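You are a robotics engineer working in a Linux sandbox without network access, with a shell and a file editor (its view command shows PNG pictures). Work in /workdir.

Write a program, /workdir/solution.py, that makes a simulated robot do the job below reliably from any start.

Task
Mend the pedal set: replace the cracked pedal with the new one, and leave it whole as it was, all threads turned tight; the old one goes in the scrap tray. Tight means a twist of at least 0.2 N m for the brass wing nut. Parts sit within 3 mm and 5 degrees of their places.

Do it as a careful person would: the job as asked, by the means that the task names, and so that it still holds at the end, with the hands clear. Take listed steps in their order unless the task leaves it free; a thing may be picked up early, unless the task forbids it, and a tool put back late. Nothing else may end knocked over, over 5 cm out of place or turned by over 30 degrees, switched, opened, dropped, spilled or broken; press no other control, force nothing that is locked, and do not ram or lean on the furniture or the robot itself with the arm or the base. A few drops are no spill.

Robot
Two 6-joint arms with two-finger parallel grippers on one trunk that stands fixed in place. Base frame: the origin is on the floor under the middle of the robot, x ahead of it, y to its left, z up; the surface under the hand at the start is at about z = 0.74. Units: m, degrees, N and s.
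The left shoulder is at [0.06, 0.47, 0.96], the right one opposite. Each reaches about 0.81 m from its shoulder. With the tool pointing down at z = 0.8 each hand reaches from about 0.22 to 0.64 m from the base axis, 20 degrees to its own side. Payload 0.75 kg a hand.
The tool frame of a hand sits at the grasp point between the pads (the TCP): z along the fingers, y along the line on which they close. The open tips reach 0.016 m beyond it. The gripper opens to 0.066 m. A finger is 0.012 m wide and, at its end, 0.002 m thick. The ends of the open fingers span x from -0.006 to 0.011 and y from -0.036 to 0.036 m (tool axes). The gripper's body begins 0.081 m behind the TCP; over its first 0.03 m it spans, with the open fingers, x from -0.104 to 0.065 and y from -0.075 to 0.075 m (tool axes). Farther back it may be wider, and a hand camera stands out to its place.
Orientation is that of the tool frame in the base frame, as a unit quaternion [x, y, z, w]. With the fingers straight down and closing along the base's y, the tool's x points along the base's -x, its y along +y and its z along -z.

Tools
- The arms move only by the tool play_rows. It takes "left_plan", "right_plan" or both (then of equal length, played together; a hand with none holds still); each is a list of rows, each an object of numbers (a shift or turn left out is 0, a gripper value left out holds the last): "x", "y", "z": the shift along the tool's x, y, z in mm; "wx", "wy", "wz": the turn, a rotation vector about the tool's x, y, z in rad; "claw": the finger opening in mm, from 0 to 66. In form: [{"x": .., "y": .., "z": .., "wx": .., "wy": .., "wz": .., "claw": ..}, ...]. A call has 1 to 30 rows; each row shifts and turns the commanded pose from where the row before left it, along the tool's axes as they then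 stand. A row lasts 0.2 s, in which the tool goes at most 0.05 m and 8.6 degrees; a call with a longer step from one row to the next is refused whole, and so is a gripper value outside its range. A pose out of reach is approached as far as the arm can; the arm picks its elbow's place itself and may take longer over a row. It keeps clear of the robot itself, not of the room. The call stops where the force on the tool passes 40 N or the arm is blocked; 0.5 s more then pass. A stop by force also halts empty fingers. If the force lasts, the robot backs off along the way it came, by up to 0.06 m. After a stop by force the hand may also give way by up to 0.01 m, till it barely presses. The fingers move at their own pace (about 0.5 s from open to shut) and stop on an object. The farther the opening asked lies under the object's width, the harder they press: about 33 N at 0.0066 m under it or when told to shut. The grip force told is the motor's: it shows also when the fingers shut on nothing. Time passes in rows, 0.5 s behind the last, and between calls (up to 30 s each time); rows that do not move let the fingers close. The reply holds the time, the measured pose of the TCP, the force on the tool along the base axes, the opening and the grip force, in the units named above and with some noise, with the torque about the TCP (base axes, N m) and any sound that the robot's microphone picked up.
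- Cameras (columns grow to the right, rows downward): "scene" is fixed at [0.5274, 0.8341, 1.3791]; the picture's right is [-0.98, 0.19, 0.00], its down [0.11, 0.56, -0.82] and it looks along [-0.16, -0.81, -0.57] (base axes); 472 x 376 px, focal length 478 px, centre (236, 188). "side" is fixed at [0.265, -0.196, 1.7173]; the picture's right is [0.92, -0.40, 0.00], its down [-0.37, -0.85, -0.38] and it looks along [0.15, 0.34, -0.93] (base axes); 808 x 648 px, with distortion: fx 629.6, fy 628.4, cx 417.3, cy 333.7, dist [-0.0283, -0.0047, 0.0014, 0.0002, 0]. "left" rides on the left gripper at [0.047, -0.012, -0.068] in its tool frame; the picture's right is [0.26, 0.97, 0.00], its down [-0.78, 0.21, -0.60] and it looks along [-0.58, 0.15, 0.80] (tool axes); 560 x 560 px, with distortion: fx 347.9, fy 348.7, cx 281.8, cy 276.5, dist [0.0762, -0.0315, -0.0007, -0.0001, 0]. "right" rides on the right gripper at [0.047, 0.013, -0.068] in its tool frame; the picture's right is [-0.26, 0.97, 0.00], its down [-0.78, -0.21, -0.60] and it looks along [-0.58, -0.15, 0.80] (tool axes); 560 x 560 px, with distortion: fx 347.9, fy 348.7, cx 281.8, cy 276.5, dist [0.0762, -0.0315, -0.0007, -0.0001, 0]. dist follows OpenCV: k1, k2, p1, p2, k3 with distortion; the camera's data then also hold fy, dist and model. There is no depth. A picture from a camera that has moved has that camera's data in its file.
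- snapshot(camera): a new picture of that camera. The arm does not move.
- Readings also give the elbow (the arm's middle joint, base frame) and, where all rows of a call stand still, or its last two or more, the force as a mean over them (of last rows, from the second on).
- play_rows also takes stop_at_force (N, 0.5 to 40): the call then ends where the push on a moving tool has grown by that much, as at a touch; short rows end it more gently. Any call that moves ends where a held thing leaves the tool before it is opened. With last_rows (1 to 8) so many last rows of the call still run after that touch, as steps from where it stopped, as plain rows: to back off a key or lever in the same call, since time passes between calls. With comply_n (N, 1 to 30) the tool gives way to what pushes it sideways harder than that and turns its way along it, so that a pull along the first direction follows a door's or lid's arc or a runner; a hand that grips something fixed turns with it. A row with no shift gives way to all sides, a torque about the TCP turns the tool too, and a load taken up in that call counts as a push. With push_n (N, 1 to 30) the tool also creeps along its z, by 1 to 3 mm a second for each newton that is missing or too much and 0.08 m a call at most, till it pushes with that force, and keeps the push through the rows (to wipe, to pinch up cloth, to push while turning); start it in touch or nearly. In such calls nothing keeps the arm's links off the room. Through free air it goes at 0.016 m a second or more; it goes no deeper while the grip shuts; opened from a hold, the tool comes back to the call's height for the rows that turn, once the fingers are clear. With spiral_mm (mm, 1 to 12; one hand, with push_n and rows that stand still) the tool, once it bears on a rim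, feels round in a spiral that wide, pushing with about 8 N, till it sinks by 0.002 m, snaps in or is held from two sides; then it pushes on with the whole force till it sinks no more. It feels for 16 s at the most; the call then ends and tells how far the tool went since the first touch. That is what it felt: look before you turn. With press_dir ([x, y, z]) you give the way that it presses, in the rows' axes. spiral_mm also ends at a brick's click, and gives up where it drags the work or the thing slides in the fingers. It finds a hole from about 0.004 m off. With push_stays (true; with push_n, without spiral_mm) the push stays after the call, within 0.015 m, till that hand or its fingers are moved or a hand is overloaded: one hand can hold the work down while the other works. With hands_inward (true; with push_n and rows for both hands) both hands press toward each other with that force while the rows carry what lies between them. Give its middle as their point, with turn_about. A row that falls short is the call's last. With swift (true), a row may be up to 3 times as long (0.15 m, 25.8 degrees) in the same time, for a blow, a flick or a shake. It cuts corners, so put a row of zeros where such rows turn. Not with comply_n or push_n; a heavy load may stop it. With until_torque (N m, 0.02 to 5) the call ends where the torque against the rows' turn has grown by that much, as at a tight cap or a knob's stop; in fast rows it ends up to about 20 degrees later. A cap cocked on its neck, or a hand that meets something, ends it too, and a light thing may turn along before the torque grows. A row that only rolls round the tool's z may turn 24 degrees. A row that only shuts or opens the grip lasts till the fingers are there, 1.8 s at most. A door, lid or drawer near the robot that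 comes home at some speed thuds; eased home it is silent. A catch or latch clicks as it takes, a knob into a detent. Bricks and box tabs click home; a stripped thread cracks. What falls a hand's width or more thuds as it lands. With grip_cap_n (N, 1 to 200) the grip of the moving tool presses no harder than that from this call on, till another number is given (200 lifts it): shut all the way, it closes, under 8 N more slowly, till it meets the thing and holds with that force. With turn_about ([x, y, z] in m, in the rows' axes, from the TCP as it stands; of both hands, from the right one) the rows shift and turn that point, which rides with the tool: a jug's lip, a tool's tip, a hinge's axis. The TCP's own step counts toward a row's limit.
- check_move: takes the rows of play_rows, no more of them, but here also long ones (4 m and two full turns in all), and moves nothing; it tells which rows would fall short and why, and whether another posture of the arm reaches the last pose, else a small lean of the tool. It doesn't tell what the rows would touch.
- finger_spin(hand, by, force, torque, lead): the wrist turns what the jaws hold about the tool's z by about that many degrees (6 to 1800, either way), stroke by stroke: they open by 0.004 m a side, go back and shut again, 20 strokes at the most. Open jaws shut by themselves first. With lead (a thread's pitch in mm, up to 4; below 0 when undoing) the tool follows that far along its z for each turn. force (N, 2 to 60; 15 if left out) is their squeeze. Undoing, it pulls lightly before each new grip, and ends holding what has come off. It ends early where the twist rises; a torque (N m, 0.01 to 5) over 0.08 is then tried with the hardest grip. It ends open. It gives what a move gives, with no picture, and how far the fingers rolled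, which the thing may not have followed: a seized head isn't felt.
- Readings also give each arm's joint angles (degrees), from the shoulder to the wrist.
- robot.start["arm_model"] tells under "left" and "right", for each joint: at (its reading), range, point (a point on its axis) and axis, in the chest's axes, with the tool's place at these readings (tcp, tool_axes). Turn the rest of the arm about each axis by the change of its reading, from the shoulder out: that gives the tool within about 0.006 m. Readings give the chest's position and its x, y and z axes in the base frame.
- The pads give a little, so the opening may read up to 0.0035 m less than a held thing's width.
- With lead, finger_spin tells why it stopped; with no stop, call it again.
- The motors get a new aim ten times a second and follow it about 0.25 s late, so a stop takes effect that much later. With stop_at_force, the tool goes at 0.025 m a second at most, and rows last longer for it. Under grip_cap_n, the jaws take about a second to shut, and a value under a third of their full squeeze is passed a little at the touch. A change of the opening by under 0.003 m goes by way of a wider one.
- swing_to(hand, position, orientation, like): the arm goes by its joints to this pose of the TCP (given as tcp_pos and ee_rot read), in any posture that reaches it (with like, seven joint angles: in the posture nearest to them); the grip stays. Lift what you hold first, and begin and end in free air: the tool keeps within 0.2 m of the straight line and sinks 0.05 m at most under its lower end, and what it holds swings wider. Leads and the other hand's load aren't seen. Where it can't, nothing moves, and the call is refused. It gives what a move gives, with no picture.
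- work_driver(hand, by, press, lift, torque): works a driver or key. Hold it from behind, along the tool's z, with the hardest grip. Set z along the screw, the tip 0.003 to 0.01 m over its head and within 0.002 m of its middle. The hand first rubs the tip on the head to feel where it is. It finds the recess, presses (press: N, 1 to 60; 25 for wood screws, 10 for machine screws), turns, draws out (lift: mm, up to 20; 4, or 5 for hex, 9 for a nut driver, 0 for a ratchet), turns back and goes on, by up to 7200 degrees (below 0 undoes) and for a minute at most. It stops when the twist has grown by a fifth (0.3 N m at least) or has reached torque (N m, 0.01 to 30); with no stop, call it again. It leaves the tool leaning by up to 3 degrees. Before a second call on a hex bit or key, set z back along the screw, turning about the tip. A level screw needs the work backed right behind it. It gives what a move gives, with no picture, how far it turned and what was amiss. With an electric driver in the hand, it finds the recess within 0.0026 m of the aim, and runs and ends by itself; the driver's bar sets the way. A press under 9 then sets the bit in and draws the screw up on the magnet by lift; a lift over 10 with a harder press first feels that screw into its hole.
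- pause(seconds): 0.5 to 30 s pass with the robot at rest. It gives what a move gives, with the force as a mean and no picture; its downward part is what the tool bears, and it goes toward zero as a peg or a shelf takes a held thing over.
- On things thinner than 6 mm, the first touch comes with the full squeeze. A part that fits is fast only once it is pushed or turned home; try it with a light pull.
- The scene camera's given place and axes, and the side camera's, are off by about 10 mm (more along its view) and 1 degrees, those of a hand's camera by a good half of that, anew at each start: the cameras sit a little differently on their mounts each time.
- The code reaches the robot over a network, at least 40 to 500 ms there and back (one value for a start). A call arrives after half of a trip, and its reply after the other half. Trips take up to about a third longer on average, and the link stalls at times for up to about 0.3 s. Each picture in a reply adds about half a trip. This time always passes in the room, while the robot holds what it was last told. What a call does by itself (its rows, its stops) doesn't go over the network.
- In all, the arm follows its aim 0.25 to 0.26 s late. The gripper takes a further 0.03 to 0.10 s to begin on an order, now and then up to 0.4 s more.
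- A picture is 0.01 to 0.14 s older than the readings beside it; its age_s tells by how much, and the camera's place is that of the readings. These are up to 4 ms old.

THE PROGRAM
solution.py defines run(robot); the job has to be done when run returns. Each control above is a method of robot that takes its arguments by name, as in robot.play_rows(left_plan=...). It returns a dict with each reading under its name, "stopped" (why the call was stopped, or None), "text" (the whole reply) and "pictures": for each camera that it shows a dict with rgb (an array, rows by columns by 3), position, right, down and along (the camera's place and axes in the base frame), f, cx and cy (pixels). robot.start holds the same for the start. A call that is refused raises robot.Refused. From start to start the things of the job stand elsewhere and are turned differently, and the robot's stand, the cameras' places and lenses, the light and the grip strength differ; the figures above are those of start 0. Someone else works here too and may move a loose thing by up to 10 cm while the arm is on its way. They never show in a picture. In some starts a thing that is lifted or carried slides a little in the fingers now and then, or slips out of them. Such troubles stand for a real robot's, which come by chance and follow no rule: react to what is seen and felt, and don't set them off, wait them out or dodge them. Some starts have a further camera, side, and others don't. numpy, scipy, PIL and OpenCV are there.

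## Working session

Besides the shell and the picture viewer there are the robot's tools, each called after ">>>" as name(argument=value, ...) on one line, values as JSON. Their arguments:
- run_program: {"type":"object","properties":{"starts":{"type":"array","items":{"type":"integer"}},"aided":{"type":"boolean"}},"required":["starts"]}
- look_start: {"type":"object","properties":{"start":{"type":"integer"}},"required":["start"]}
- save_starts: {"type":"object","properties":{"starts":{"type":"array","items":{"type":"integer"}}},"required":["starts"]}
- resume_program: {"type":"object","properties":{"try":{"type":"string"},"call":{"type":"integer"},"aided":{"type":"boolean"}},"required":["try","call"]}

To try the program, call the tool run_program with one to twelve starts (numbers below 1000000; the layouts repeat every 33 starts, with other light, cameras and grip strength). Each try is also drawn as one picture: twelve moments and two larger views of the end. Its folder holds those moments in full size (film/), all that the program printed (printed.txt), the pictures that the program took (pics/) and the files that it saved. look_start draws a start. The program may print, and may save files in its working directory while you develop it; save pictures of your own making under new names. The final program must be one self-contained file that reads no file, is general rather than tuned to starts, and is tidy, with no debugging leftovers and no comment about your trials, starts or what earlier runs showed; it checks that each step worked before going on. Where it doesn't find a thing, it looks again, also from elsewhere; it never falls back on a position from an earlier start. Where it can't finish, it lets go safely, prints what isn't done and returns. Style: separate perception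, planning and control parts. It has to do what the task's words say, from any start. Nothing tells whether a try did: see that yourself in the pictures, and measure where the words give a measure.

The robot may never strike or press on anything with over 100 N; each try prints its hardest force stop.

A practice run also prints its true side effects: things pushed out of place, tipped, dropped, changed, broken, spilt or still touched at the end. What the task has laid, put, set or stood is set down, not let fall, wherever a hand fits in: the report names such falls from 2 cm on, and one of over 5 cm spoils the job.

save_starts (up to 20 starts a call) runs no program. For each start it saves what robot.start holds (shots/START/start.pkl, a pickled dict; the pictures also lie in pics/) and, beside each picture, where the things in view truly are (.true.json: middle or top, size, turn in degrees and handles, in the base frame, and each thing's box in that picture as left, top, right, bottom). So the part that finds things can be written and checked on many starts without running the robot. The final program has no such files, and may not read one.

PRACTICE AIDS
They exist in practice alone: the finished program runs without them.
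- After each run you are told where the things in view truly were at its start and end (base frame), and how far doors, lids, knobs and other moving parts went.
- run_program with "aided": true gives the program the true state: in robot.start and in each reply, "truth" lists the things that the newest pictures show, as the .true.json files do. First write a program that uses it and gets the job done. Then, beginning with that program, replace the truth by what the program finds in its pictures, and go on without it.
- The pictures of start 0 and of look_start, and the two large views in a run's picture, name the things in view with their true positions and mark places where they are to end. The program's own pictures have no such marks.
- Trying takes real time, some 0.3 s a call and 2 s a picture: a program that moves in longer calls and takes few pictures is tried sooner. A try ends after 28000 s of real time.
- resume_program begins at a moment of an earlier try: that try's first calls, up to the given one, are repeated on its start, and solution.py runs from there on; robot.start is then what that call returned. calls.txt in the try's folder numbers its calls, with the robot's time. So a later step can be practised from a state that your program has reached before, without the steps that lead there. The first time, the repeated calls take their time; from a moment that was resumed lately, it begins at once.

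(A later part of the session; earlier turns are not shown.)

```bash
cd /workdir && cat src/r_job.py && cat src/d_finding.py
```

```text
# ======================================================================================
# The job
# ======================================================================================


class Job:
    def __init__(self, robot):
        self.hands = Hands(robot)
        self.scene = self.hands.scene
        self.home = self.work = None
        self.spots = {}

    def steps(self):
        """What is to be done, in order: each step in words, as a method and its arguments."""
        nuts = ("left nut", "right nut")
        return [("find the things", self.survey),
                ("draw the pedal set and the new pedal within reach", self.arrange),
                ("find room for the parts", self.choose_spots),
                *((f"take off the {name}", self.take_off, name)
                  for name in (*nuts, "cover", "bar")),
                ("put the cracked pedal in the scrap tray", self.scrap_pedal),
                *((f"put in the {name}", self.put_in, name)
                  for name in ("new pedal", "bar", "cover")),
                *((f"screw on the {name}", self.fasten, name) for name in nuts),
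                ("slide the pedal set back to where it stood", self.restore)]

    def attempt(self, step, *arguments):
        """Do a step, and where it goes wrong in a way that can be mended, look and do it again."""
        for _ in range(8):
            try:
                return step(*arguments)
            except Retry as trouble:
                reason = str(trouble)
                print(f"again: {reason}")
                self.scene.holds.clear()
                if isinstance(trouble, Lost):
                    if DEBUG: self.lost = (trouble.arm, trouble.name, trouble.last); checkpoint(trouble.arm.robot, self, 'drop%d' % trouble.arm.robot.n)
                    self.hands.withdraw(trouble.arm)
                    self.hands.spot(trouble.arm, "housing")
                    self.hands.find_again(trouble.arm, trouble.name, trouble.last)
        raise Stuck(reason)

    def survey(self):
        """Find the things, and learn from them how the cameras and the joints truly sit."""
        hands, scene = self.hands, self.scene
        views = hands.calibrate(hands.use("left"), "housing")
        scene.poses["housing"] = right_way_round(views, scene.poses["housing"])
        dull = [slot for view in views for slot in dull_slots(view, scene.poses["housing"])]
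        if len(dull) > 2 and SLOT not in dull:
            raise Stuck("the new pedal is not a spare for the cracked one")
        hands.calibrate(hands.use("right"), "tray")
        hands.seek(hands.use("right"), "new pedal")
        shared = min(("new pedal", "housing"), key=lambda name: abs(scene.poses[name][1, 3]))
        seen_by = {"housing": "left", "tray": "right", "new pedal": "right"}
        self.attempt(hands.agree, shared, seen_by)
        hands.map_bench()
        self.home, self.work = scene.poses["housing"], work_pose(scene, hands.arms["right"])
        if DEBUG: print(' front', scene.bench.front, 'work', self.work[:2, 3] * 1e3)

    def route_to(self, goal):
        """The best way for the housing, past the new pedal where that lies, and its least gap."""
        scene, pedal = self.scene, self.scene.poses.get("new pedal")
        plan = (scene.bench, scene.poses["housing"], goal)
        if pedal is None or not lies_flat(pedal):
            return best_route(*plan, scene.things("housing"))
        return best_route(*plan, scene.things("housing", "new pedal"), [(PEDAL.shape, pedal)])

    def move_housing(self, goal, within):
        """Slide the closed housing to the goal by the cover's handle."""
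        hands, scene = self.hands, self.scene
        for _ in range(3):
            start = scene.poses["housing"]
            if apart(start, goal) < within:
                return
            route, _ = self.route_to(goal)
            stations = [(pose, []) for pose in (start, route[len(route) // 2], route[-4], goal)]
            choices = list(grips(HOUSING, (0, -10, 10, -20, 20), (0, -8, 8)))
            for hand, arm in hands.arms.items():
                if (grip := choose_grip(arm, HOUSING, choices, stations)[1]) is not None:
                    break
            else:
                raise Stuck("the housing is out of reach")
            if DEBUG: print(' route gap', self.route_to(goal)[1], len(route), hand)
            hands.slide(hands.use(hand), "housing", grip, route, 0.8 * within)
            hands.still_there(arm, "housing")
            if DEBUG: print(' housing off', untwist(inv(goal) @ scene.poses["housing"]) * 1e3)
        if apart(scene.poses["housing"], goal) > 0.012:
            raise Retry("the housing has not got to its place")

    def usual_grip(self, name, pose, others, clearance=0.003):
        """The grip by which a part's own hand can bring it from a pose to its place, or None."""
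        kind = KINDS[name]
        choices = nut_grips(ON) if kind is NUT else grips(kind, flip_cost=3 * (kind is PEDAL))
        stations = [(pose, others)] + [(self.work @ self.scene.seat(name), [])] * (kind is not NUT)
        return choose_grip(self.hands.arms[HAND_FOR[name]], kind, choices, stations, clearance)[1]

    def own_spots(self, name):
        """The poses in which a part may lie on its spot, if it has one and that is free."""
        bench = self.scene.bench
        spots = [self.spots[name][0] @ turn for turn in (np.eye(4), HALF_TURN)
                 if name in self.spots]
        gaps = gaps_along(bench, bench.distance_from(self.scene.things(name)), KINDS[name].shape,
                          spots)
        return [spot for spot, gap in zip(spots, gaps) if gap > 0]

    def plan_move(self, name, swept, suits=lambda goal: True):
        """Hand, grip and goal for lifting a part to where it is easy to take, or None."""
        things = self.scene.things(name) + swept
        return plan_lift(self.scene, self.hands.arms, name, self.own_spots(name), lambda goal:
                         self.usual_grip(name, goal, things, 0.005) is not None and suits(goal))

    def clear_way_to(self, name):
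        """Lift away a neighbour that keeps the fingers from a part; True if that was done."""
        def free(*more):
            rest = [*scene.things(name, other), *more]
            return self.usual_grip(name, scene.poses[name], rest) is not None

        scene = self.scene
        for other, pose in scene.poses.items():
            if other not in (name, "housing", "tray") and lies_flat(pose) and free():
                plan = self.plan_move(other, [], lambda goal: free((KINDS[other].shape, goal)))
                if plan:
                    if DEBUG: print(' clear', other, plan[0], plan[2][:2, 3], np.degrees(yaw_of(plan[2])))
                    self.hands.move(self.hands.use(plan[0]), other, *plan[1:])
                    return True
        return False

    def fetch(self, name, route=()):
        """Get a loose part to lie where it is easy to take, off the housing's route; True if so."""
        hands, scene, kind = self.hands, self.scene, KINDS[name]
        swept = [(scene.kind("housing").shape, pose) for pose in route]
        for _ in range(7):
            if name not in scene.seated:
                hands.locate(name)
            if name in scene.seated:
                return True
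            pose, later = scene.poses[name], scene.things(name) + swept
            room = scene.bench.distance_from(swept)[scene.bench.footprint([(kind.shape, pose)]) > 0]
            if (lies_flat(pose) and room.min(initial=1) > 0.007
                    and self.usual_grip(name, pose, later) is not None):
                return True
            if not route and lies_flat(pose) and self.clear_way_to(name):
                continue
            if (tilt_of(pose) < rad(15 if kind is NUT else 45)
                    and (plan := self.plan_move(name, swept))):
                if DEBUG: print(' lift', plan[0], untwist(inv(kind.grip) @ plan[1]), plan[2][:2, 3], np.degrees(yaw_of(plan[2])))
                hands.move(hands.use(plan[0]), name, *plan[1:])
                continue
            planner = plan_righting if kind is NUT else plan_toppling
            overturned = kind is NUT or tilt_of(pose) > rad(45)
            if overturned and (plan := planner(scene, hands.arms, name)):
                hand, scene.holds[name], grip, goal = plan
                if DEBUG: print(' righting', hand, plan[1] is WINGS, np.degrees([tilt_of(pose), tilt_of(goal), tilt_of(pose @ grip), tilt_of(goal @ grip)]), goal[:3, 3] * 1e3)
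                hands.move(hands.use(hand), name, grip, goal)
                scene.holds.clear()
                hands.find_again(hands.arms[hand], name, goal)
            elif lies_flat(pose) and (plan := plan_slide(scene, hands.arms, name)):
                if DEBUG: print(' draw', plan[0], untwist(inv(kind.grip) @ plan[1]), plan[2][-1][:2, 3], np.degrees(yaw_of(plan[2][-1])))
                hands.slide(hands.use(plan[0]), name, *plan[1:])
            else:
                break
        return False

    def arrange(self):
        """Bring the new pedal and the housing to where the hands work best."""
        hands, scene = self.hands, self.scene
        route, _ = best_route(scene.bench, scene.poses["housing"], self.work,
                              scene.things("housing", "new pedal"))
        if not self.fetch("new pedal", route) and self.route_to(self.work)[1] < 0.003:
            raise Stuck("the new pedal is in the way and out of reach")
        self.move_housing(self.work, 0.006)
        hands.calibrate(hands.use("right"), "housing")
        if not self.fetch("new pedal", [scene.poses["housing"]]):
            raise Stuck("the new pedal is out of reach")

    def choose_spots(self):
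        """Choose where on the bench the parts wait."""
        hands, scene = self.hands, self.scene
        left = hands.use("left")
        patch = np.array(list(product((0.28, 0.45, 0.6), (0.12, 0.24, 0.36), [BENCH])))
        for T in islice(overviews(left, patch, 0.3), 2):
            hands.look(left, T)
        hands.seek(left, "housing")
        pedal = scene.poses["new pedal"]
        grip = self.usual_grip("new pedal", pedal, scene.things("new pedal"), 0.001)
        fingers = [] if grip is None else [apply(pedal @ grip, hand_points(PEDAL.opening))]
        for clearance in (0.011, 0.005):
            self.spots = plan_spots(scene, hands.arms, ("cover", "bar", "left nut", "right nut"),
                                    scene.things(), fingers, clearance)
            if self.spots:
                if DEBUG: print(' spots', clearance, [(n, s[0][:2, 3], round(np.degrees(yaw_of(s[0])))) for n, s in self.spots.items()])
                return
        raise Stuck("there is no room for the parts")

    def set_aside(self, arm):
        """Lay the held part on its spot, the way round that suits the hand."""
        spot, grip = self.spots[arm.load]
        if abs(yaw_of(inv(arm.held @ grip))) > np.pi / 2 and KINDS[arm.load] is not COVER:
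            spot = spot @ HALF_TURN
        self.hands.lay(arm, spot)

    def take_off(self, name):
        """Take a part off the housing, or from where it fell, and lay it on its spot."""
        hands, scene = self.hands, self.scene
        spot, grip = self.spots[name]
        if name not in scene.seated:
            self.make_ready(name)
        arm = hands.use(HAND_FOR[name])
        if name not in scene.seated:
            if norm((scene.poses[name] - spot)[:2, 3]) < 0.006:
                return
            hands.grasp(arm, name, self.usual_grip(name, scene.poses[name], scene.things(name)))
        elif KINDS[name] is NUT:
            unscrew(hands, arm, name)
        else:
            hands.grasp(arm, name, grip)
        hands.lift(arm)
        self.set_aside(arm)

    def scrap_plan(self, name):
        """The grip that takes a pedal from where it is into the tray, and its pose there."""
        scene, plans = self.scene, []
        others = [] if name in scene.seated else scene.things(name, "tray")
        for yaw in (np.pi / 2, -np.pi / 2):
            inside = scene.poses["tray"] @ level(0, 0, TRAY_FLOOR, yaw) @ shift(-0.0065, 0.03)
            stations = [(scene.pose(name), others), (inside, scene.things(name, "tray"))]
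            choices = grips(PEDAL, (0, -10, 10, -20, 20), flip_cost=1)
            plans.append((*choose_grip(self.hands.arms["right"], PEDAL, choices, stations), inside))
        return min(plans, key=lambda plan: plan[0])[1:]

    def scrap_pedal(self):
        hands, scene, name = self.hands, self.scene, "old pedal"
        arm = hands.use("right")
        tray = hands.seek(arm, "tray")
        hands.seek(arm, "housing")
        if name not in scene.seated:
            hands.locate(name)
            if self.scrap_plan(name)[0] is None:
                if scene.in_tray(name):
                    return
                self.make_ready(name)
        grip, inside = self.scrap_plan(name)
        if grip is None:
            raise Stuck("the tray is out of reach")
        hands.grasp(hands.use("right"), name, grip)
        hands.lift(arm)
        hands.carry(arm, at_height(inside, CARRY_HEIGHT - BENCH))
        if not is_below(hands.look(arm), TRAY, tray):
            self.put_back(arm)
            raise Retry("the tray was not where it had been")
        hands.lay(arm, inside)
        if apart(hands.seek(arm, "tray"), tray) > 0.008:
            hands.find_again(arm, name, inside)
            if not scene.in_tray(name):
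                raise Retry(f"the {name} is not in the tray")

    def put_back(self, arm):
        name = arm.load
        if not insert(self.hands, arm, np.eye(4)):
            raise Stuck(f"the {name} does not go in")
        self.hands.let_go(arm, name)

    def make_ready(self, name):
        if not self.fetch(name):
            raise Stuck(f"the {name} cannot be taken from where it lies")

    def put_in(self, name):
        """Take a part from the bench and seat it in the housing."""
        hands, scene = self.hands, self.scene
        if name not in scene.seated:
            hands.seek(hands.use(HAND_FOR[name]), "housing")
            self.make_ready(name)
        if name in scene.seated:
            return
        arm, pose = hands.use(HAND_FOR[name]), scene.poses[name]
        hands.grasp(arm, name, self.usual_grip(name, pose, scene.things(name)))
        hands.lift(arm)
        start = thread_start(arm, scene.place(name)) if KINDS[name] is NUT else np.eye(4)
        if not insert(hands, arm, start):
            hands.lay(arm, pose)
            raise Retry(f"the {name} does not go in")
        hands.let_go(arm, name)
        if KINDS[name] is PEDAL and not in_bearing(hands, arm, name):
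            raise Lost(arm, name, scene.place(name))

    def fasten(self, name):
        self.put_in(name)
        screw_on(self.hands, self.hands.use(HAND_FOR[name]), name)
        if (self.scene.pose(name) - self.scene.place(name))[2, 3] > THREAD / 2:
            self.take_off(name)
< truncated lines 291-398 >
...r points in hulls:
        hull = cv2.convexHull(np.round(points[:, ::-1] * 16).astype(np.int32))
        cv2.fillConvexPoly(mask, hull, value, cv2.LINE_8, 4)
    return mask


def silhouette_matches(view, likeness, shape, guess, radius, yaws, count):
    """Poses near the guess in which the shape covers things and has bench all round it."""
    corners = shape.corners
    extent = np.linalg.norm(corners[..., :2], axis=2).max()
    cell = float(np.clip(extent / 50, 0.001, 0.003))
    height = guess[2, 3] + corners[..., 2].max() * 0.45
    half = int((extent + corners[..., 2].max()) / cell) + 6
    steps = np.ceil(np.broadcast_to(radius, 2) / cell).astype(int)
    low = guess[:2, 3] - (steps + half) * cell
    grid = plane_grid(low, guess[:2, 3] + (steps + half + 0.5) * cell, cell, height)
    picture, eye = seen_from_above(view, likeness, grid).astype(np.float32), view.pose[:3, 3]
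    scores = []
    for yaw in yaws:
        points = apply(level(*guess[:3, 3], yaw), corners) - eye
        points = eye[:2] + points[..., :2] * (height - eye[2]) / np.minimum(points[..., 2:], -0.01)
        inside = fill_hulls(np.zeros((2 * half + 1,) * 2, np.uint8),
                            (points - guess[:2, 3]) / cell + half)
        ring = cv2.dilate(inside, np.ones((9, 9), np.uint8)) - inside
        kernel = (ring / max(ring.sum(), 1) - inside / max(inside.sum(), 1)) / 2
        scores.append(cv2.matchTemplate(picture, kernel.astype(np.float32), cv2.TM_CCORR))
    scores = np.array(scores)
    offsets = (np.moveaxis(np.indices(scores.shape[1:]), 0, -1) - steps) * cell
    scores -= 0.03 * np.linalg.norm(offsets / radius, axis=2)
    matches = []
    for _ in range(count):
        k, i, j = np.unravel_index(scores.argmax(), scores.shape)
        if scores[k, i, j] < 0.15:
            break
        matches.append(level(*(guess[:2, 3] + offsets[i, j]), guess[2, 3], yaws[k]))
        near = np.linalg.norm(offsets - offsets[i, j], axis=2) < extent / 2
        scores[(abs(wrap(yaws - yaws[k])) < rad(35))[:, None, None] & near] = -1
    return matches


def track(views, shape, guess, reaches=(12, 8, 5, 3, 2), jitter=STEADY, leeway=0.01):
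    """The pose of an upright thing that is within a few millimetres of the guess."""
    def standing(x):
        return guess @ level(x[0], x[1], 0, x[2])

    fit = refine(views, shape, lambda x, view: inv(view.pose) @ standing(x), np.zeros(3),
                 [leeway, leeway, leeway * 20], reaches, jitter=jitter)
    return standing(fit.x), fit


def agreement(view, likeness, shape, placing):
    """How well the shape covers things and has bench round it, and how much of it is in sight."""
    corners = apply(placing, shape.corners)
    corners = corners[corners[..., 2].min(1) > 0.02]
    border = 140
    hulls = np.clip(view.pixels(corners)[..., ::-1], -2000, 2000) + border
    likeness = np.pad(likeness, border)
    inside = fill_hulls(np.zeros(likeness.shape, np.uint8), hulls)
    width = int(np.clip(0.008 * view.focal[0] / norm(placing[:3, 3]), 4, 20))
    ring = cv2.dilate(inside, np.ones((2 * width + 1,) * 2, np.uint8)) - inside
    inside, ring = likeness[inside > 0], likeness[ring > 0]
    known = np.count_nonzero(inside)
    score = ring.sum() / max(np.count_nonzero(ring), 1) - inside.sum() / max(known, 1)
    return score / 2, known / max(len(inside), 1)


class Sighting(NamedTuple):
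    pose: np.ndarray      # the thing's frame in the base frame
    placing: np.ndarray   # the same in camera axes
    whole: float          # how much of it is in sight


def find(view, kind, guess=None, radius=0.13, turn=np.pi, jitter=STEADY, twins=()):
    """Where a thing stands on the bench, near the guess and not where a twin does, or None."""
    if guess is None:
        guess, radius = level(*ZONE.mean(0), BENCH, 0), (ZONE[1] - ZONE[0]) / 2
    likeness = bench_likeness(view)
    turn = min(turn, kind.period / 2)
    yaws = yaw_of(guess) + np.arange(-turn, turn, rad(4))
    poses = silhouette_matches(view, likeness, kind.shape, guess, radius, yaws, 4)
    best, found = 0.0, None
    for pose in poses:
        yaws = yaw_of(pose) + rad(np.arange(-6, 6.1, 1.5))
        for pose in silhouette_matches(view, likeness, kind.shape, pose, 0.025, yaws, 1):
            pose, fit = track([view], kind.shape, pose, jitter=jitter)
            score, whole = agreement(view, likeness, kind.shape, fit.placings[0])
            merit = score + 0.5 * fit.share + 0.2 * whole
            if DEBUG > 2: print('   cand %.2f whole %.2f share %.2f n %d' % (score, whole, fit.share, fit.count), pose[:2, 3] * 1e3, '%.0f' % np.degrees(yaw_of(pose)))
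            sure = score > 0.55 and fit.share > max(0.4, 1.2 - score) and fit.count >= 35
            if sure and merit > best and all(norm((pose - T)[:3, 3]) > 0.015 for T in twins):
                best, found = merit, Sighting(pose, fit.placings[0], whole)
    return found


def right_way_round(views, housing):
    """The housing's pose, or that turned by half, whichever has the pedals where they show."""
    maps = [bench_likeness(view) for view in views]
    return max((housing, housing @ HALF_TURN), key=lambda pose: sum(
        agreement(view, likeness, HOUSING.shape, inv(view.pose) @ pose)[0]
        for view, likeness in zip(views, maps)))


def dull_slots(view, housing):
    """The slots whose pedals show in the view and have lost their shine, as a cracked one has."""
    eye, shine = apply(inv(housing), view.pose[:3, 3]), {}
    for slot in SLOTS:
        pad = np.array([[1.2 * slot, y, PEDAL_SEAT + 0.0064] for y in (-0.12, -0.135)])
        uv = view.project(apply(housing, pad))
        if sample(view.free, uv).min() > 0.9 and not HOUSING.shape.hidden(pad, eye).any():
            shine[slot] = sample(view.image[..., 0], uv).mean()
    return [slot for slot, value in shine.items() if value < 0.5 * max(shine.values())]


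def by_pins(view, placing):
    """A pedal's frame in tool axes, shifted along it to where its pins show, or None.

    The pins mirror what is round them, and are best known by the white streak along each.
    """
    def streak(side):
        across = side * np.linspace(0.012, 0.0165, 6)[:, None]
        uv = view.project(apply(pose, top + np.stack(np.broadcast_arrays(across, along, 0), -1)))
        white = ((sample(view.image[..., 2], uv) / 255) ** 1.5).mean(0)
        white = cv2.GaussianBlur(white[None], (0, 0), 1.5)[0]
        seen = cv2.erode(sample(view.free, uv).min(0)[None], np.ones((1, 13)))[0] > 0.9
        beside = np.maximum(np.roll(white, 6), np.roll(white, -6))
        return np.where(seen, white - beside, np.nan)[8:-8]

    pose, along, axis = view.tool @ placing, np.arange(-0.018, 0.018, 0.0002), [0, PIVOT_Y, 0.006]
    to_eye = unit(apply(inv(pose), view.pose[:3, 3]) - axis)
    top = axis + 0.0027 * unit((to_eye + pose[2, :3]) * [0, 1, 1])
    both = np.array([streak(-1), streak(1)])
    one_hidden, both = np.isnan(both).any(0), np.nan_to_num(both)
    score = np.where(one_hidden, 0.6 * both.sum(0), both.min(0))
    if DEBUG: print('  pins %.2f %.1f' % (score.max(), along[8 + score.argmax()] * 1e3))
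    return placing @ shift(0, along[8 + score.argmax()]) if score.max() > 0.07 else None


def fit_held(view, kind, start, leeway, sliding=None):
    """The frame in tool axes of a thing between the pads, near `start`, and how well it fits."""
    def held(v):
        return twist(np.r_[v[:5], 0]) @ start @ level(0, 0, 0, v[5])

    prior = [sliding or leeway, 0.0002, 0.003, 0.1 if kind is WINGS else 0.004, 15 * leeway,
             0.2 if kind is NUT else 0.005]
    fit = refine([view], kind.shape, lambda v, view: inv(view.mount) @ held(v), np.zeros(6), prior,
                 (10, 6, 4, 2.5, 2), jitter=(0.0002, 0.003))
    return held(fit.x), fit


def best_fit(found):
    return max(found, key=lambda item: item[1].share * min(item[1].count, 40))


def find_held(view, kind, expected):
    """The frame of a held thing in tool axes: much as expected, unless it has clearly slid."""
    def best(starts, leeway):
        return best_fit(fit_held(view, kind, twist(np.array([x, 0, z, 0, rad(pitch), 0])) @ expected
                                 @ level(0, 0, 0, rad(spin)), leeway, sliding)
                        for (x, z, pitch), spin in product(starts, spins))

    spins, sliding, slides = (0, -22, 22) if kind is NUT else (0,), None, (-0.006, 0.006)
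    if kind is PEDAL and (pinned := by_pins(view, expected)) is not None:
        expected, sliding, slides = pinned, 0.0003, (0,)
    firm, fit = best([(0, 0, 0)], 0.001 if kind in (NUT, WINGS) else 0.0003)
    slid, other = best([(0, 0, 0), *product(slides, (0, 0.005), (-6, 0, 6))], 0.003)
    if max(fit.share, other.share) < 0.5 and kind in (PEDAL, BAR, COVER):
        sliding, slides = None, (-0.02, -0.01, 0, 0.01, 0.02)
        slid, other = best(product(slides, (0, 0.005), range(-32, 33, 8)), 0.003)
    if DEBUG: print('  held firm %.2f %d' % (fit.share, fit.count), untwist(firm @ inv(expected)) * 1e3, 'slid %.2f %d' % (other.share, other.count), untwist(slid @ inv(expected)) * 1e3, 'SLID' * (other.share > fit.share + 0.15))
    found = slid if other.share > max(fit.share + 0.15, 0.6) else firm
    pinned = by_pins(view, found) if kind is PEDAL else None
    return found if pinned is None else pinned


def held_elsewhere(view, kind, expected):
    """Whether a long thing is clearly held at another place along it than was meant."""
    way = expected[:3, :3] @ kind.grip[:3, 0]
    found = {x: fit_held(view, kind, shift(*(x * way)) @ expected, 0.002)
             for x in 0.006 * np.arange(-16, 17)}
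    near = best_fit(item for x, item in found.items() if abs(x) < 0.007)[1]
    far = best_fit(item for x, item in found.items() if abs(x) > 0.013)[1]
    if DEBUG: print('  along near %.2f %d far %.2f %d' % (near.share, near.count, far.share, far.count))
    return far.share > max(near.share + 0.1, 0.65) and far.count > near.count


def find_dragged(view, kind, expected):
    """The pose of a thing that stands on the bench and may have twisted in the fingers."""
    pose, fit = max((track([view], kind.shape, upright(expected) @ level(0, 0, 0, rad(turn)))
                     for turn in range(-24, 25, 4)), key=lambda found: found[1].count)
    if DEBUG: print('  dragged %.2f %d' % (fit.share, fit.count), untwist(inv(expected) @ pose) * 1e3)
    return raised(pose, expected[2, 3] - BENCH) if fit.share > 0.6 and fit.count > 25 else expected


def find_seated_nut(view, guess):
    """The pose of a nut on its stud, whichever way its wings point, or None."""
    pose, fit = max((track([view], NUT.shape, guess @ level(0, 0, 0, yaw), (12, 7, 4, 2.5, 2))
                     for yaw in rad(np.arange(-80, 81, 20))), key=lambda found: found[1].count)
    if DEBUG: print('  seated nut %.2f %d' % (fit.share, fit.count), untwist(inv(guess) @ pose)[[0, 1, 5]] * 1e3)
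    return pose if fit.share > 0.7 and fit.count >= 35 else None


def find_stud(view, foot):
    """How far a bare stud is from the frame `foot`, or None: it is less red than the cover."""
    def mean(image, mask):
        return cv2.filter2D(image * view.free, -1, mask.astype(np.float32) / mask.sum())

    log, top = np.log(view.image + 10), STUD_TOP - COVER_TOP
    paleness = log[..., 1] - log[..., 0]
    around = apply(foot, np.c_[circle(0.01, 40), np.zeros(40)])
    paleness -= np.median(sample(paleness, view.project(around)))
    points = apply(foot, [(*p, z) for radius, z in ((0.003, 0), (0.003, top - 0.003), (0.002, top))
                          for p in circle(radius, 16)])
    outline = view.project(points) - view.project(points.mean(0))
    inside = fill_hulls(np.zeros((81, 81), np.uint8), [outline[:, ::-1] + 40])
    ring = cv2.dilate(inside, np.ones((9, 9), np.uint8)) - inside
    shifts = plane_grid((-0.008, -0.008), (0.008, 0.008), 0.0002, 0).reshape(-1, 3)
    uv = view.project(points.mean(0) + shifts)
    score = sample(mean(paleness, inside) - mean(paleness, ring), uv)
    best = score.argmax()
    in_sight = sample(mean(1, inside), uv)[best]
    if DEBUG: print('  stud %.2f %.2f' % (score[best], in_sight), shifts[best] * 1e3)
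    return shifts[best] if score[best] > 0.07 and in_sight > 0.9 else None


def is_below(view, kind, pose):
    """Whether the little that shows past a held thing agrees with a red thing at that pose."""
    log = np.log(view.image + 10)
    red = (log[..., 0] - log[..., 1:].max(2) > 0.4) & (view.free > 0)
    corners = apply(inv(view.pose) @ pose, kind.shape.corners)
    corners[..., 2] = np.maximum(corners[..., 2], 0.02)
    inside = fill_hulls(np.zeros(red.shape, np.uint8), view.pixels(corners)[..., ::-1])
    inside = inside * view.free > 0
    if DEBUG: print('  below', (red & inside).sum() / max((red | inside).sum(), 1), inside.sum())
    return (red & inside).sum() >= 0.6 * (red | inside).sum()


def hide(view, shape, pose):
    for corners in apply(inv(view.pose) @ pose, shape.corners):
        view.hide(cv2.convexHull(view.pixels(corners).astype(np.float32))[:, 0], 6)


class BenchMap:
    """Which cells of the zone are known to hold nothing but the things of the job."""

    CELL = 0.004

    def __init__(self, front=0.0):
        self.front = front
        self.corner = np.maximum(ZONE[0], [front + 0.005, -np.inf])
        self.grid = plane_grid(self.corner, ZONE[1], self.CELL, BENCH)
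        self.bare = np.zeros(self.grid.shape[:2], bool)

    def footprint(self, things):
        mask = np.zeros(self.bare.shape, np.uint8)
        for shape, pose in things:
            fill_hulls(mask, (apply(pose, shape.corners)[..., :2] - self.corner) / self.CELL)
        return mask

    def note(self, view):
        self.bare |= seen_from_above(view, bench_likeness(view), self.grid) > 0.5

    def claim(self, shape, pose):
        """Take it that there is bench under a thing and closely round it."""
        self.bare |= cv2.dilate(self.footprint([(shape, pose)]), np.ones((11, 11), np.uint8)) > 0

    def distance_from(self, things):
        return cv2.distanceTransform(1 - self.footprint(things), cv2.DIST_L2, 5) * self.CELL

    def room(self, things, edge=True):
        """How far each cell is from the things, from all else, and from the zone's edge."""
        _, labels, stats, _ = cv2.connectedComponentsWithStats((~self.bare).astype(np.uint8))
        stain = stats[:, cv2.CC_STAT_AREA] * self.CELL ** 2 < 0.0005
        free = (self.bare | stain[labels]) & (self.footprint(things) == 0)
        free = np.pad(free, 1, constant_values=not edge).astype(np.uint8)
        return cv2.distanceTransform(free, cv2.DIST_L2, 5)[1:-1, 1:-1] * self.CELL

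    def clutter(self):
        """All that is not known to be bare bench, as one thing made of blocks."""
        shape, cells = Shape(), self.grid[1::3, 1::3][self.room([], edge=False)[1::3, 1::3] == 0]
        shape.solids = cells[:, None] + [[-0.006, -0.006, 0], [0.006, 0.006, 0.045]]
        return [(shape, np.eye(4))] if len(cells) else []
```

```bash
cd /workdir && cat src/n_skills.py
```

```text
# ======================================================================================
# Control: looking, taking and laying down
# ======================================================================================

CARRY_HEIGHT = BENCH + STUD_TOP + 0.012


class Hands:
    """Both arms, and what they can do with any of the things."""

    def __init__(self, robot):
        self.scene = Scene()
        self.arms = {hand: Arm(robot, hand) for hand in ("left", "right")}
        self.calibrated = set()
        self.early_views = []           # kept until the two arms agree on where things are
        for hand, arm in self.arms.items():
            view = View(robot.start["pictures"][hand])
            view.joints, view.width = arm.joints, arm.width
            arm.mount = find_mount(hand, [view], arm.width)[0]
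            arm.lens = arm.settle(view)

    def park(self, arm):
        T = downward([0.3, arm.chain.shoulder[1], 1.0])
        if norm((T - arm.pose)[:3, 3]) > 0.03:
            arm.travel(T, BENCH + 0.19)

    def use(self, hand):
        """The arm, with the other one out of its way."""
        self.park(self.arms["left" if hand == "right" else "right"])
        return self.arms[hand]

    def look(self, arm, T=None):
        """A view, from T if that is given; it also tells how a held thing now sits."""
        if T is not None:
            arm.travel(T)
            if not arm.load and arm.width < OPEN - 0.003:
                arm.claw(OPEN)
        view = arm.look()
        view.front = self.scene.bench.front
        if arm.load:
            arm.held = find_held(view, self.scene.kind(arm.load), arm.held)
            hide(view, KINDS[arm.load].shape, view.tool @ arm.held)
        if self.early_views is None:
            self.scene.bench.note(view)
        else:
            self.early_views.append((arm, view))
        return view

    def seek(self, arm, name):
        """Find a thing that stands on the bench."""
        if not self.spot(arm, name):
            raise Stuck(f"the {name} is not to be found")
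        return self.scene.poses[name]

    def spot(self, arm, name):
        """Look for a thing where it was, or else anywhere in the zone; True if found."""
        kind, guess = self.scene.kind(name), self.scene.poses.get(name)
        jitter = STEADY if arm.hand in self.calibrated else SHAKY
        turn = rad(80) if guess is not None and name in ("housing", "cover") else np.pi
        if guess is None and (seen := find(arm.lens, kind, jitter=SHAKY)):
            guess = seen.pose
        patch = np.array(list(product((-0.13, 0.13), (-0.13, 0.0, 0.13), [0.0])))
        stations = sorted((np.array([0.45, y, BENCH]) for y in (-0.26, -0.03, 0.2)),
                          key=lambda p: abs(p[1] - (arm.chain.shoulder[1] / 2 if guess is None
                                                    else guess[1, 3])))
        aimed = guess is not None
        for _ in range(7):
            if not aimed and not stations:
                break
            points = (apply(guess, kind.shape.corners).reshape(-1, 3) if aimed
                      else stations.pop(0) + patch)
            distance = 0.17 if kind is NUT and aimed else 0.29
            seen = None
            for T in islice(overviews(arm, points, distance), 2):
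                seen = find(self.look(arm, T), kind, guess, 0.13 if aimed else 0.25, turn, jitter,
                            self.scene.twins(name))
                if seen:
                    break
            if DEBUG: print(' seek', name, aimed, seen and (seen.pose[:2, 3] * 1e3, '%.1f' % np.degrees(yaw_of(seen.pose)), '%.2f' % seen.whole))
            if seen and (seen.whole > 0.85 or aimed and norm((seen.pose - guess)[:2, 3]) < 0.02):
                self.scene.poses[name] = seen.pose
                self.scene.bench.claim(kind.shape, seen.pose)
                return True
            aimed, guess = seen is not None, seen.pose if seen else guess
        return False

    def search(self, arm, name, near):
        """Look round about a pose for a part that may lie anyhow and on anything; True if found."""
        def views_of(points, distance, count):
            views = [self.look(arm, T) for T in islice(overviews(arm, points, distance), count)]
            for view, twin in product(views, scene.twins(name)):
                hide(view, kind.shape, twin)
            return views

        scene, kind = self.scene, KINDS[name]
        patch = plane_grid((-0.1, -0.1), (0.11, 0.11), 0.1, BENCH + 0.03).reshape(-1, 3)
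        views = views_of(patch + [*near[:2, 3], 0], 0.29, 3)
        pose = find_fallen(views, kind, near, 0.12) if views else None
        if pose is not None and kind is NUT:
            views += views_of(apply(pose, kind.shape.corners).reshape(-1, 3), 0.17, 2)
            pose = find_fallen(views, kind, pose, 0.02)
        if pose is not None:
            scene.note_fallen(name, pose)
        return pose is not None

    def find_again(self, arm, name, last):
        """See where a part has come to lie that was last known to be at a pose."""
        scene = self.scene
        scene.forget(name)
        if self.search(arm, name, last):
            return
        scene.poses[name] = upright(last)
        if self.spot(arm, name):
            last = scene.poses[name]
            if KINDS[name] is not NUT or self.search(arm, name, last):
                return
        for aside in circle(0.15, 6):
            if self.search(self.use("left" if last[1, 3] + aside[1] > 0 else "right"), name,
                           shift(*aside) @ last):
                return
        raise Stuck(f"the {name} is not to be found")

    def locate(self, name):
        """Look anew where a loose part lies."""
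        arm, last = self.use(HAND_FOR[name]), self.scene.poses[name]
        if lies_flat(last) and not self.spot(arm, name):
            self.find_again(arm, name, last)

    def neighbour_moved(self, name):
        """Look anew at the loose things near a part; True if one is no longer where it was."""
        poses = self.scene.poses
        before = {other: pose for other, pose in poses.items()
                  if other not in (name, "housing") and lies_flat(pose)
                  and norm((pose - poses[name])[:2, 3]) < 0.26}
        for other in before:
            self.spot(self.use(HAND_FOR[other]), other)
        return any(norm((poses[other] - pose)[:2, 3]) > 0.008 for other, pose in before.items())

    def calibrate(self, arm, name):
        """Learn the camera's mount and the joints' offsets from views all round a thing."""
        kind = self.scene.kind(name)
        for count in (6, 7, 10, 10):
            guess = self.seek(arm, name)
            views = [self.look(arm, T)
                     for T in calibration_views(arm, apply(guess, [0, 0, 0.04]), count)]
            if len(views) < 4:
                break
            arm.mount = find_mount(arm.hand, views, arm.width)[0]
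            result = find_offsets(arm.chain, arm.mount, arm.offsets,
                                  [arm.settle(view) for view in views], kind, guess)
            if result:
                arm.offsets, self.scene.poses[name] = result
                self.calibrated.add(arm.hand)
                return [arm.settle(view) for view in views]
        raise Stuck(f"the {arm.hand} hand's camera gives no steady view of the {name}")

    def agree(self, name, seen_by):
        """Let both arms see one thing, and set their first joints' offsets so that they agree.

        `seen_by` tells for each thing which hand has found it.
        """
        scene, arms = self.scene, self.arms
        right, left, again = (self.seek(self.use(h), name) for h in ("right", "left", "right"))
        if DEBUG: print('  agree again %.1f' % (1e3 * apart(right, again)))
        if apart(right, again) > 0.008:
            raise Retry(f"the {name} was moved between two looks")
        scene.poses[name] = left
        turns = first_joint_offsets([arms["left"].chain, arms["right"].chain], [left, right])
        if turns is None:
            raise Retry(f"the hands do not agree where the {name} is")
        moves = {}
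        for hand, turn in zip(("left", "right"), turns):
            before = arms[hand].pose
            arms[hand].offsets[0] += turn
            moves[hand] = arms[hand].pose @ inv(before)
        for thing, hand in {**seen_by, name: "left"}.items():
            scene.poses[thing] = moves[hand] @ scene.poses[thing]

    def map_bench(self):
        """Find the bench's front edge, and begin the map of the bench with the views so far."""
        scene, arm = self.scene, self.use("left")
        strip = np.array(list(product((0.2, 0.33), (0.0, 0.15, 0.3), [BENCH])))
        further = overviews(arm, strip, 0.29)
        while not (front := front_edge([arm.settle(view) for arm, view in self.early_views])):
            if (T := next(further, None)) is None:
                raise Stuck("the edge of the bench is not to be found")
            self.look(arm, T)
        scene.bench = BenchMap(front)
        for shape, pose in scene.things():
            scene.bench.claim(shape, pose)
        for _, view in self.early_views:
            view.front = front
            scene.bench.note(view)
        self.early_views = None

    def sight(self, view, name, guess):
        """The exact pose of a thing in a close view, if it is about where it was, or None."""
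        kind = self.scene.kind(name)
        if name == "housing":
            pose, fit = track([view], kind.shape, guess, (20, 12, 8, 5, 3, 2))
            if DEBUG: print('  track share %.2f n %d' % (fit.share, fit.count), fit.x * 1e3, fit.spread * 1e3)
            return pose if fit.share > 0.6 and fit.count > 30 else None
        if name in self.scene.holds or not lies_flat(guess):
            pose, fit = track_freely([view], kind.shape.plain(), guess, 0.001, (12, 8, 5, 3, 2))
            if DEBUG: print('  track freely %.2f n %d' % (fit.share, fit.count), fit.x * 1e3, fit.spread * 1e3)
            return pose if fit.share > 0.5 and fit.count > 20 else None
        seen = find(view, kind, guess, 0.02, rad(12))
        if DEBUG and seen: print('  recheck', name, untwist(inv(guess) @ seen.pose)[[0, 1, 5]] * 1e3)
        leeway = 0.042 if kind is NUT else 0.012
        return seen.pose if seen and apart(seen.pose, guess) < leeway else None

    def still_there(self, arm, name):
        """Look from close by whether a thing rests where it was, and note its exact place."""
        scene = self.scene
        whole = "housing" if name in scene.seated else name
        for _ in range(3):
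            view, guess = self.look(arm), scene.poses[whole]
            if (pose := self.sight(view, whole, guess)) is None:
                break
            scene.poses[whole] = pose
            if norm((pose - guess)[:2, 3]) < 0.0025:
                break
        if pose is None and whole != "housing" and (name in scene.holds or not lies_flat(guess)):
            raise Lost(arm, name, guess)
        if pose is None:
            hover, width = arm.pose, arm.width
            if not self.spot(arm, whole) or norm(
                    untwist(inv(guess) @ scene.poses[whole]) * [1, 1, 1, 0.1, 0.1, 0.1]) > 0.006:
                return False
            arm.claw(min(width, OPEN))
            arm.travel(hover)
        return name == whole or KINDS[name] is not NUT or self.nut_as_known(arm, view, name)

    def nut_as_known(self, arm, view, name):
        """Note exactly how a nut sits on its stud; True if its wings point the way they did."""
        scene, guess = self.scene, self.scene.pose(name)
        pose = find_seated_nut(view, guess)
        if pose is None or norm((pose - scene.place(name))[:2, 3]) > 0.005:
            raise Lost(arm, name, guess)
        scene.askew[name] = inv(scene.place(name)) @ pose
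        return abs(yaw_of(inv(guess) @ pose)) < rad(15)

    def reach_round(self, arm, name, grip):
        """Bring the open fingers round a thing."""
        if grip is None:
            raise Stuck(f"the {name} is out of reach")
        arm.claw(self.scene.kind(name).opening)
        arm.travel(raised(self.scene.pose(name) @ grip, HOVER))
        if not self.still_there(arm, name):
            raise Retry(f"the {name} was not where it had been")
        T = self.scene.pose(name) @ grip
        arm.go(raised(T, 0.022), within=0.0012)
        arm.strain[:] = 0
        arm.go(T, step=0.006)
        if not arm.stopped and arm.miss(T) < 0.008:
            arm.go(T, within=0.001, step=0.006)
        if DEBUG: print('  reach', name, untwist(inv(T) @ arm.pose) * 1e3)
        if arm.stopped or arm.miss(T) > 0.004:
            arm.relax()
            arm.go(raised(T, HOVER), step=0.02)
            if name not in self.scene.seated and not self.neighbour_moved(name):
                arm.blocked.append(T)
            raise Retry(f"the fingers do not get round the {name}")

    def pinch(self, arm, name):
        """Shut the fingers, and make sure that the thing is between them."""
        if arm.resistance(0) > 0.003:
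            arm.relax()
        arm.claw(0)
        arm.strain[:] = 0
        if DEBUG > 1: print('  width', arm.width)
        if arm.stopped or abs(arm.width - self.scene.kind(name).width) > 0.003:
            self.let_go(arm, name)
            if name in self.scene.holds:
                raise Lost(arm, name, self.scene.poses[name])
            raise Retry(f"the fingers did not get the {name}")

    def grasp(self, arm, name, grip):
        self.reach_round(arm, name, grip)
        self.pinch(arm, name)
        held, wanted = inv(arm.pose) @ self.scene.pose(name), inv(grip)
        arm.held = shift(held[0, 3] - wanted[0, 3], 0, held[2, 3] - wanted[2, 3]) @ wanted
        if (KINDS[name] is not NUT and name not in self.scene.seated
                and held_elsewhere(arm.look(), KINDS[name], arm.held)):
            self.let_go(arm, name)
            raise Retry(f"the {name} was moved as the fingers came")
        arm.load = name

    def let_go(self, arm, name):
        arm.claw(np.clip(arm.width + 0.012, self.scene.kind(name).opening, OPEN))
        arm.go(raised(arm.pose, HOVER), step=0.02)

    def lift(self, arm):
        """Lift what is held straight up, until it is above all else."""
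        self.scene.forget(arm.load)
        arm.go(raised(arm.pose, CARRY_HEIGHT - arm.load_bottom), step=0.01)
        self.look(arm)
        self.ease_up(arm, CARRY_HEIGHT)

    def ease_up(self, arm, z):
        """Raise the held part by small steps and keep it level, so that it does not bind."""
        for _ in range(12):
            pose = arm.load_pose
            if arm.load_bottom > z - 0.007:
                return
            goal = level(*pose[:3, 3], yaw_of(pose)) if tilt_of(pose) < rad(12) else pose
            arm.bring(raised(goal, min(0.01, z - arm.load_bottom)), step=0.003)
            if DEBUG: print('   ease', (arm.load_pose - pose)[:3, 3] * 1e3, arm.force)
            if arm.resistance(0) > 0.012:
                arm.relax()
            self.look(arm)
        name = arm.load
        arm.relax()
        self.let_go(arm, name)
        raise Stuck(f"the {name} has jammed")

    def carry(self, arm, pose):
        """Bring the held thing to a pose, high enough on the way."""
        T, points = pose @ inv(arm.held), apply(arm.held, KINDS[arm.load].shape.points)
        hang = max(-(points @ arm.chain.forward(q + arm.offsets)[2, :3]).min()
                   for q in arm.path(T, 0.04))
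        arm.travel(T, CARRY_HEIGHT + hang, 0.018)

    def lay(self, arm, pose):
        name = arm.load
        self.carry(arm, raised(pose, 0.03))
        self.look(arm)
        arm.bring(raised(pose, 0.008), within=0.0015, step=0.01)
        arm.bring(raised(pose, -0.0005), step=0.003)
        if arm.load_pose[2, 3] - pose[2, 3] > 0.002:
            arm.bring(raised(pose, -0.0005), step=0.003)
        if DEBUG: print('  lay', name, untwist(inv(pose) @ arm.load_pose) * 1e3, arm.force)
        self.scene.poses[name] = pose
        self.let_go(arm, name)

    def move(self, arm, name, grip, goal):
        self.grasp(arm, name, grip)
        self.lift(arm)
        self.lay(arm, goal)

    def slide(self, arm, name, grip, route, within=0.004):
        """Slide a thing over the bench along a route that begins where it lies."""
        def holding(pose):
            T = pose @ inv(arm.held)
            return raised(T, arm.pose[2, 3] - T[2, 3])

        self.grasp(arm, name, grip)
        off = inv(route[0]) @ self.scene.poses[name]
        way = [pose @ blend(off, np.eye(4), k / len(route)) for k, pose in enumerate(route[1:], 2)]
        for part in np.array_split(way, (len(way) + 1) // 2):
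            arm.go_by([holding(pose) for pose in part], step=0.008)
            if DEBUG > 1: print('   slide', untwist(inv(part[-1]) @ arm.load_pose) * 1e3, arm.force, np.degrees(arm.strain), arm.width)
        square, back = arm.held, unit((route[-2] - route[-1])[:3, 3])
        for sweeps_left in range(4, -1, -1) if name == "housing" else ():
            arm.held = inv(arm.pose) @ find_dragged(arm.look(), HOUSING, arm.load_pose)
            if DEBUG: print('  slid', name, untwist(inv(route[-1]) @ arm.load_pose) * 1e3, arm.force, arm.width, arm.resistance(0))
            if (apart(arm.load_pose, route[-1]) < within or not sweeps_left
                    or abs(yaw_of(inv(square) @ arm.held)) > rad(6)):
                break
            run_up = 0.75 * RUN_IN + 2 * min(arm.resistance(0), 0.02)
            end = holding(route[-1])
            arm.go_by([shift(*(run_up * back)) @ end, end], step=0.008)
        self.scene.poses[name] = upright(arm.load_pose)
        arm.relax()
        self.let_go(arm, name)

    def withdraw(self, arm):
        """Draw back a hand that has lost its part."""
        arm.relax()
        arm.claw(np.clip(arm.width, 0.012, OPEN))
        arm.go(raised(arm.pose, HOVER), step=0.02)
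```

```bash
cd /workdir && sed -n 285,330p src/r_job.py; cat src/m_arm.py
```

```text
    def fasten(self, name):
        self.put_in(name)
        screw_on(self.hands, self.hands.use(HAND_FOR[name]), name)
        if (self.scene.pose(name) - self.scene.place(name))[2, 3] > THREAD / 2:
            self.take_off(name)
            raise Retry(f"the {name} was tight before it was down")

    def restore(self):
        self.hands.seek(self.hands.use("left"), "housing")
        self.move_housing(self.home, 0.0022)

    def clear_hands(self):
        """Set down what is still held, let go, and draw both hands back."""
        hands, scene = self.hands, self.scene
        for arm in hands.arms.values():
            if arm.load not in (None, "housing"):
                try:
                    hands.lift(arm)
                    pose = upright(arm.load_pose)
                    hands.lay(arm, next(places(scene.bench, arm, KINDS[arm.load], scene.things(),
                                               pose, yaw_of(pose) + SQUARE_YAWS), pose))
                except Lost as trouble:
                    print(f"Besides, {trouble}.")
            arm.load = None
            arm.relax()
            arm.claw(min(arm.width + 0.015, OPEN))
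            hands.park(arm)


def run(robot):
    job = Job(robot)
    steps = job.steps()
    try:
        while steps:
            job.attempt(*steps[0][1:])
            steps.pop(0)
    except Exception as trouble:        # whatever stops the job, the hands must still let go
        print(f"Stopped: {trouble}. Not done: {'; '.join(step[0] for step in steps)}.")
    job.clear_hands()
    if not steps:
        print("The pedal set is mended, and the cracked pedal is in the scrap tray.")


# ======================================================================================
# Control: one arm
# ======================================================================================

ROW_KEYS = ("x", "y", "z", "wx", "wy", "wz")


class Stuck(Exception):
    """The job cannot go on."""


class Retry(Exception):
    """A step went wrong in a way that a new look and a new try may mend."""


class Lost(Retry):
    """A part has slipped out of the arm's fingers or off its place, somewhere near `last`."""

    def __init__(self, arm, name, last):
        super().__init__(f"the {name} is not where it should be")
        self.arm, self.name, self.last = arm, name, last


class Arm:
    """Knows where its tool truly is, and allows for the sag and friction of its soft joints."""

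    def __init__(self, robot, hand):
        self.robot, self.hand = robot, hand
        chest = frame(np.array(robot.start["chest axes"]).T, robot.start["chest position"])
        self.chain = Chain(robot.start["arm_model"][hand], chest)
        self.offsets = np.zeros(6)
        self.mount = camera_mount(hand)
        self.slack = np.zeros(6)        # the joints' aims beyond their sag, within friction's play
        self.strain = np.zeros(6)       # and beyond that, where the tool is held back
        self.picture_shifts = []
        self.blocked = []               # poses that the tool has failed to get to
        self.lens = None
        self.load = None                # the name of the thing in the fingers
        self.held = np.eye(4)           # and its frame in tool axes
        self.take(robot.start)

    def take(self, reply):
        def told(name):
            return reply[f"{self.hand}_{name}"]

        self.read = frame(Rotation.from_quat(told("ee_rot")).as_matrix(), told("tcp_pos"))
        self.joints = self.chain.inverse(self.read, rad(told("joint angles"))[Chain.JOINTS])
        self.width = told("gripper_width")
        self.torque = np.array(told("wrist_torque"))
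        if DEBUG: self.force = np.array(told("force"))
        self.stopped = reply.get("stopped")
        if self.stopped:
            self.slack[:] = self.strain[:] = 0

    @property
    def pose(self):
        return self.chain.forward(self.joints + self.offsets)

    @property
    def load_pose(self):
        return self.pose @ self.held

    @property
    def load_bottom(self):
        return apply(self.load_pose, KINDS[self.load].shape.points)[:, 2].min()

    def play(self, rows, **options):
        before = self.width
        self.take(self.robot.play_rows(**{self.hand + "_plan": rows}, **options))
        if self.load and self.width < max(min(KINDS[self.load].width, before) - 0.005, 0.005):
            name, self.load = self.load, None
            raise Lost(self, name, self.load_pose)

    def claw(self, width):
        self.load = None
        self.play([{"claw": 1000 * width}])

    def look(self):
        view = View(self.robot.snapshot(camera=self.hand)["pictures"][self.hand])
        told = view.pose @ inv(camera_mount(self.hand))
        self.picture_shifts.append(told[:3, 3] - self.read[:3, 3])
        told[:3, 3] -= np.median(self.picture_shifts, 0)
        view.joints = self.chain.inverse(told, self.joints)
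        view.width = self.width
        return self.settle(view)

    def settle(self, view):
        """Give the view the camera's pose as best known, and leave the fingers out of it."""
        view.tool = self.chain.forward(view.joints + self.offsets)
        view.mount, view.pose = self.mount, view.tool @ self.mount
        view.clear()
        hide_fingers(view, self.mount, view.width)
        return view

    def solve(self, T):
        """The joint readings at which the tool truly is at T."""
        seed = self.joints + self.offsets
        turned = self.chain.forward(seed)
        z = T[:3, 2]
        lean = rotation(np.cross(turned[:3, 2], z) / max(0.5, np.sqrt((1 + turned[:3, 2] @ z) / 2)))
        q = self.chain.inverse(frame(lean @ turned[:3, :3], T[:3, 3]), seed)
        q = self.chain.inverse(T, self.chain.roll_to(q, T)) - self.offsets
        q[5] = wrap(q[5])
        return q

    def margin(self, T):
        """How far the pose is from being out of reach, or from where the wrist flips over.

        0.01 m counts as much as 5 degrees.
        """
        if self.chain.stretch(T) > 0:
            return -self.chain.stretch(T)
        q = self.solve(T)
        low, high = self.chain.limits.T
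        room = min(*(q - low), *(high - q), q[4] * np.cos(q[3]) - rad(8))
        return min(-self.chain.stretch(T), room * 0.01 / rad(5))

    def path(self, T, step, joints=None):
        """Joint readings along the straight way to T; the last joint turns evenly."""
        joints = self.joints if joints is None else joints
        q, way = joints + self.offsets, []
        start, T = self.chain.forward(q), self.chain.within_reach(T)
        goal = self.solve(T)
        swing = np.arccos(np.clip(start[:3, 2] @ T[:3, 2], -1, 1))
        roll = goal[5] - joints[5]
        turn = np.hypot(abs(roll) + abs(goal[0] - joints[0]), swing)
        count = int(max(norm(T[:3, 3] - start[:3, 3]) / step, turn / rad(6.5))) + 1
        for t in np.arange(1, count) / count:
            now = self.chain.forward(q)
            z = unit(start[:3, 2] + t * (T[:3, 2] - start[:3, 2]))
            there = frame(rotation(np.cross(now[:3, 2], z)) @ now[:3, :3],
                          start[:3, 3] + t * (T[:3, 3] - start[:3, 3]))
            q = self.chain.inverse(self.chain.within_reach(there), q)
            q[5] = joints[5] + self.offsets[5] + t * roll
            way.append(q - self.offsets)
        return way + [goal]

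    def lag(self, q):
        """How far the joints' aims lie from their readings at rest: middle and half range."""
        arm = norm((apply(self.chain.forward(q), [0, 0, -0.15]) - self.chain.shoulder)[:2])
        return (rad([0, -2.3 * arm, -0.55, 0, 0, 0]),
                rad([0.27, 1.5 * arm, 0.43, 0.18, 0.13, 0.4]))

    def follow(self, way, lead=1.0):
        """Play a list of joint readings; `lead` is the share of the friction's play taken up."""
        while way and not self.play_part(way[:24], lead):
            way = way[24:]

    def play_part(self, way, lead):
        q, before, slack = self.joints, self.joints, self.slack.copy()
        aims = [q + self.lag(q)[0] + slack]
        for goal in way:
            sag, band = self.lag(goal)
            push = np.clip((goal - q) / rad(0.12), -1, 1)
            slack = np.clip(slack + lead * (push * band - abs(push) * slack), -band, band)
            q = goal
            aims.append(q + sag + slack)
        if self.play_aims(np.array(aims) + self.strain):
            return True
        ahead, moved = slack + q - self.joints, self.joints - before
        seen = np.clip(ahead, -band, band)
        sure = 0.7 * np.clip((abs(moved) - rad(0.15)) / rad(0.3), 0, 1)
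        self.slack = seen + sure * (np.where(slack * moved > 0, np.sign(moved) * band, seen) - seen)
        self.strain += ahead - self.slack
        return False

    def play_aims(self, aims):
        """Move the joints' aims from the first of the list through the rest; True if stopped."""
        poses, rows = [self.chain.forward(q) for q in aims], []
        for last, aim in zip(poses, poses[1:]):
            move = untwist(inv(last) @ aim)
            parts = int(max(norm(move[:3]) / 0.049, norm(move[3:]) / rad(8.4))) + 1
            for k in range(parts):
                part = untwist(inv(blend(last, aim, k / parts)) @ blend(last, aim, (k + 1) / parts))
                rows.append(dict(zip(ROW_KEYS, map(float, np.r_[1000 * part[:3], part[3:]]))))
        for k in range(0, len(rows), 30):
            self.play(rows[k:k + 30])
            if self.stopped:
                return True
        return False

    def relax(self):
        """Take back what the aims have run ahead since the strain was last set to zero."""
        rest = self.joints + self.lag(self.joints)[0]
        self.play_aims(np.linspace(rest + self.slack + self.strain, rest, 4))
        self.slack[:] = self.strain[:] = 0

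    def miss(self, T):
        error = untwist(inv(self.pose) @ T)
        return max(norm(error[:3]), 0.06 * norm(error[3:]))

    def resistance(self, since):
        """How much farther the aim has run ahead of the tool than when the strain was `since`."""
        return norm(self.chain.forward(self.joints, True)[1][:3] @ (self.strain - since))

    def go(self, T, within=None, step=0.03):
        """Go straight to T, and with `within` correct until that near or held back."""
        self.follow(self.path(T, step))
        strain = self.strain.copy()
        for _ in range(5 if within else 0):
            if self.stopped or self.miss(T) < within or self.resistance(strain) > 0.005:
                break
            self.follow(self.path(T, step), lead=0.7)

    def bring(self, pose, within=None, step=0.03):
        """The same for the thing in the fingers."""
        self.go(pose @ inv(self.held), within, step)

    def go_by(self, poses, step=0.03):
        way = [self.joints]
        for T in poses:
            way += self.path(T, step, way[-1])
        self.follow(way[1:])

    def travel(self, T, height=CLEAR_HEIGHT + FINGER_TIP, step=0.04):
        """Go to T; where it is not straight above or below, no lower than `height` on the way."""
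        now = self.pose
        if norm((T - now)[:2, 3]) < 0.012 and norm(rotvec(now[:3, :3].T @ T[:3, :3])) < rad(6):
            return self.go(T, step=step)
        height = max(height, *(CLEAR_HEIGHT + end[2, 3] - lowest_of_body(end) for end in (now, T)))
        first = [raised(now, height - now[2, 3])] if now[2, 3] < height - 0.003 else []
        last = [raised(T, height - T[2, 3])] if T[2, 3] < height - 0.003 else []
        self.go_by(first + last + [T], step)

    def roll(self, angle):
        """Turn the last joint alone, about the tool's z."""
        count = int(abs(angle) / rad(22)) + 1
        self.play([{"wz": angle / count}] * count)
        self.slack[5] = self.lag(self.joints)[1][5] * np.sign(angle) * self.chain.roll_sense
```

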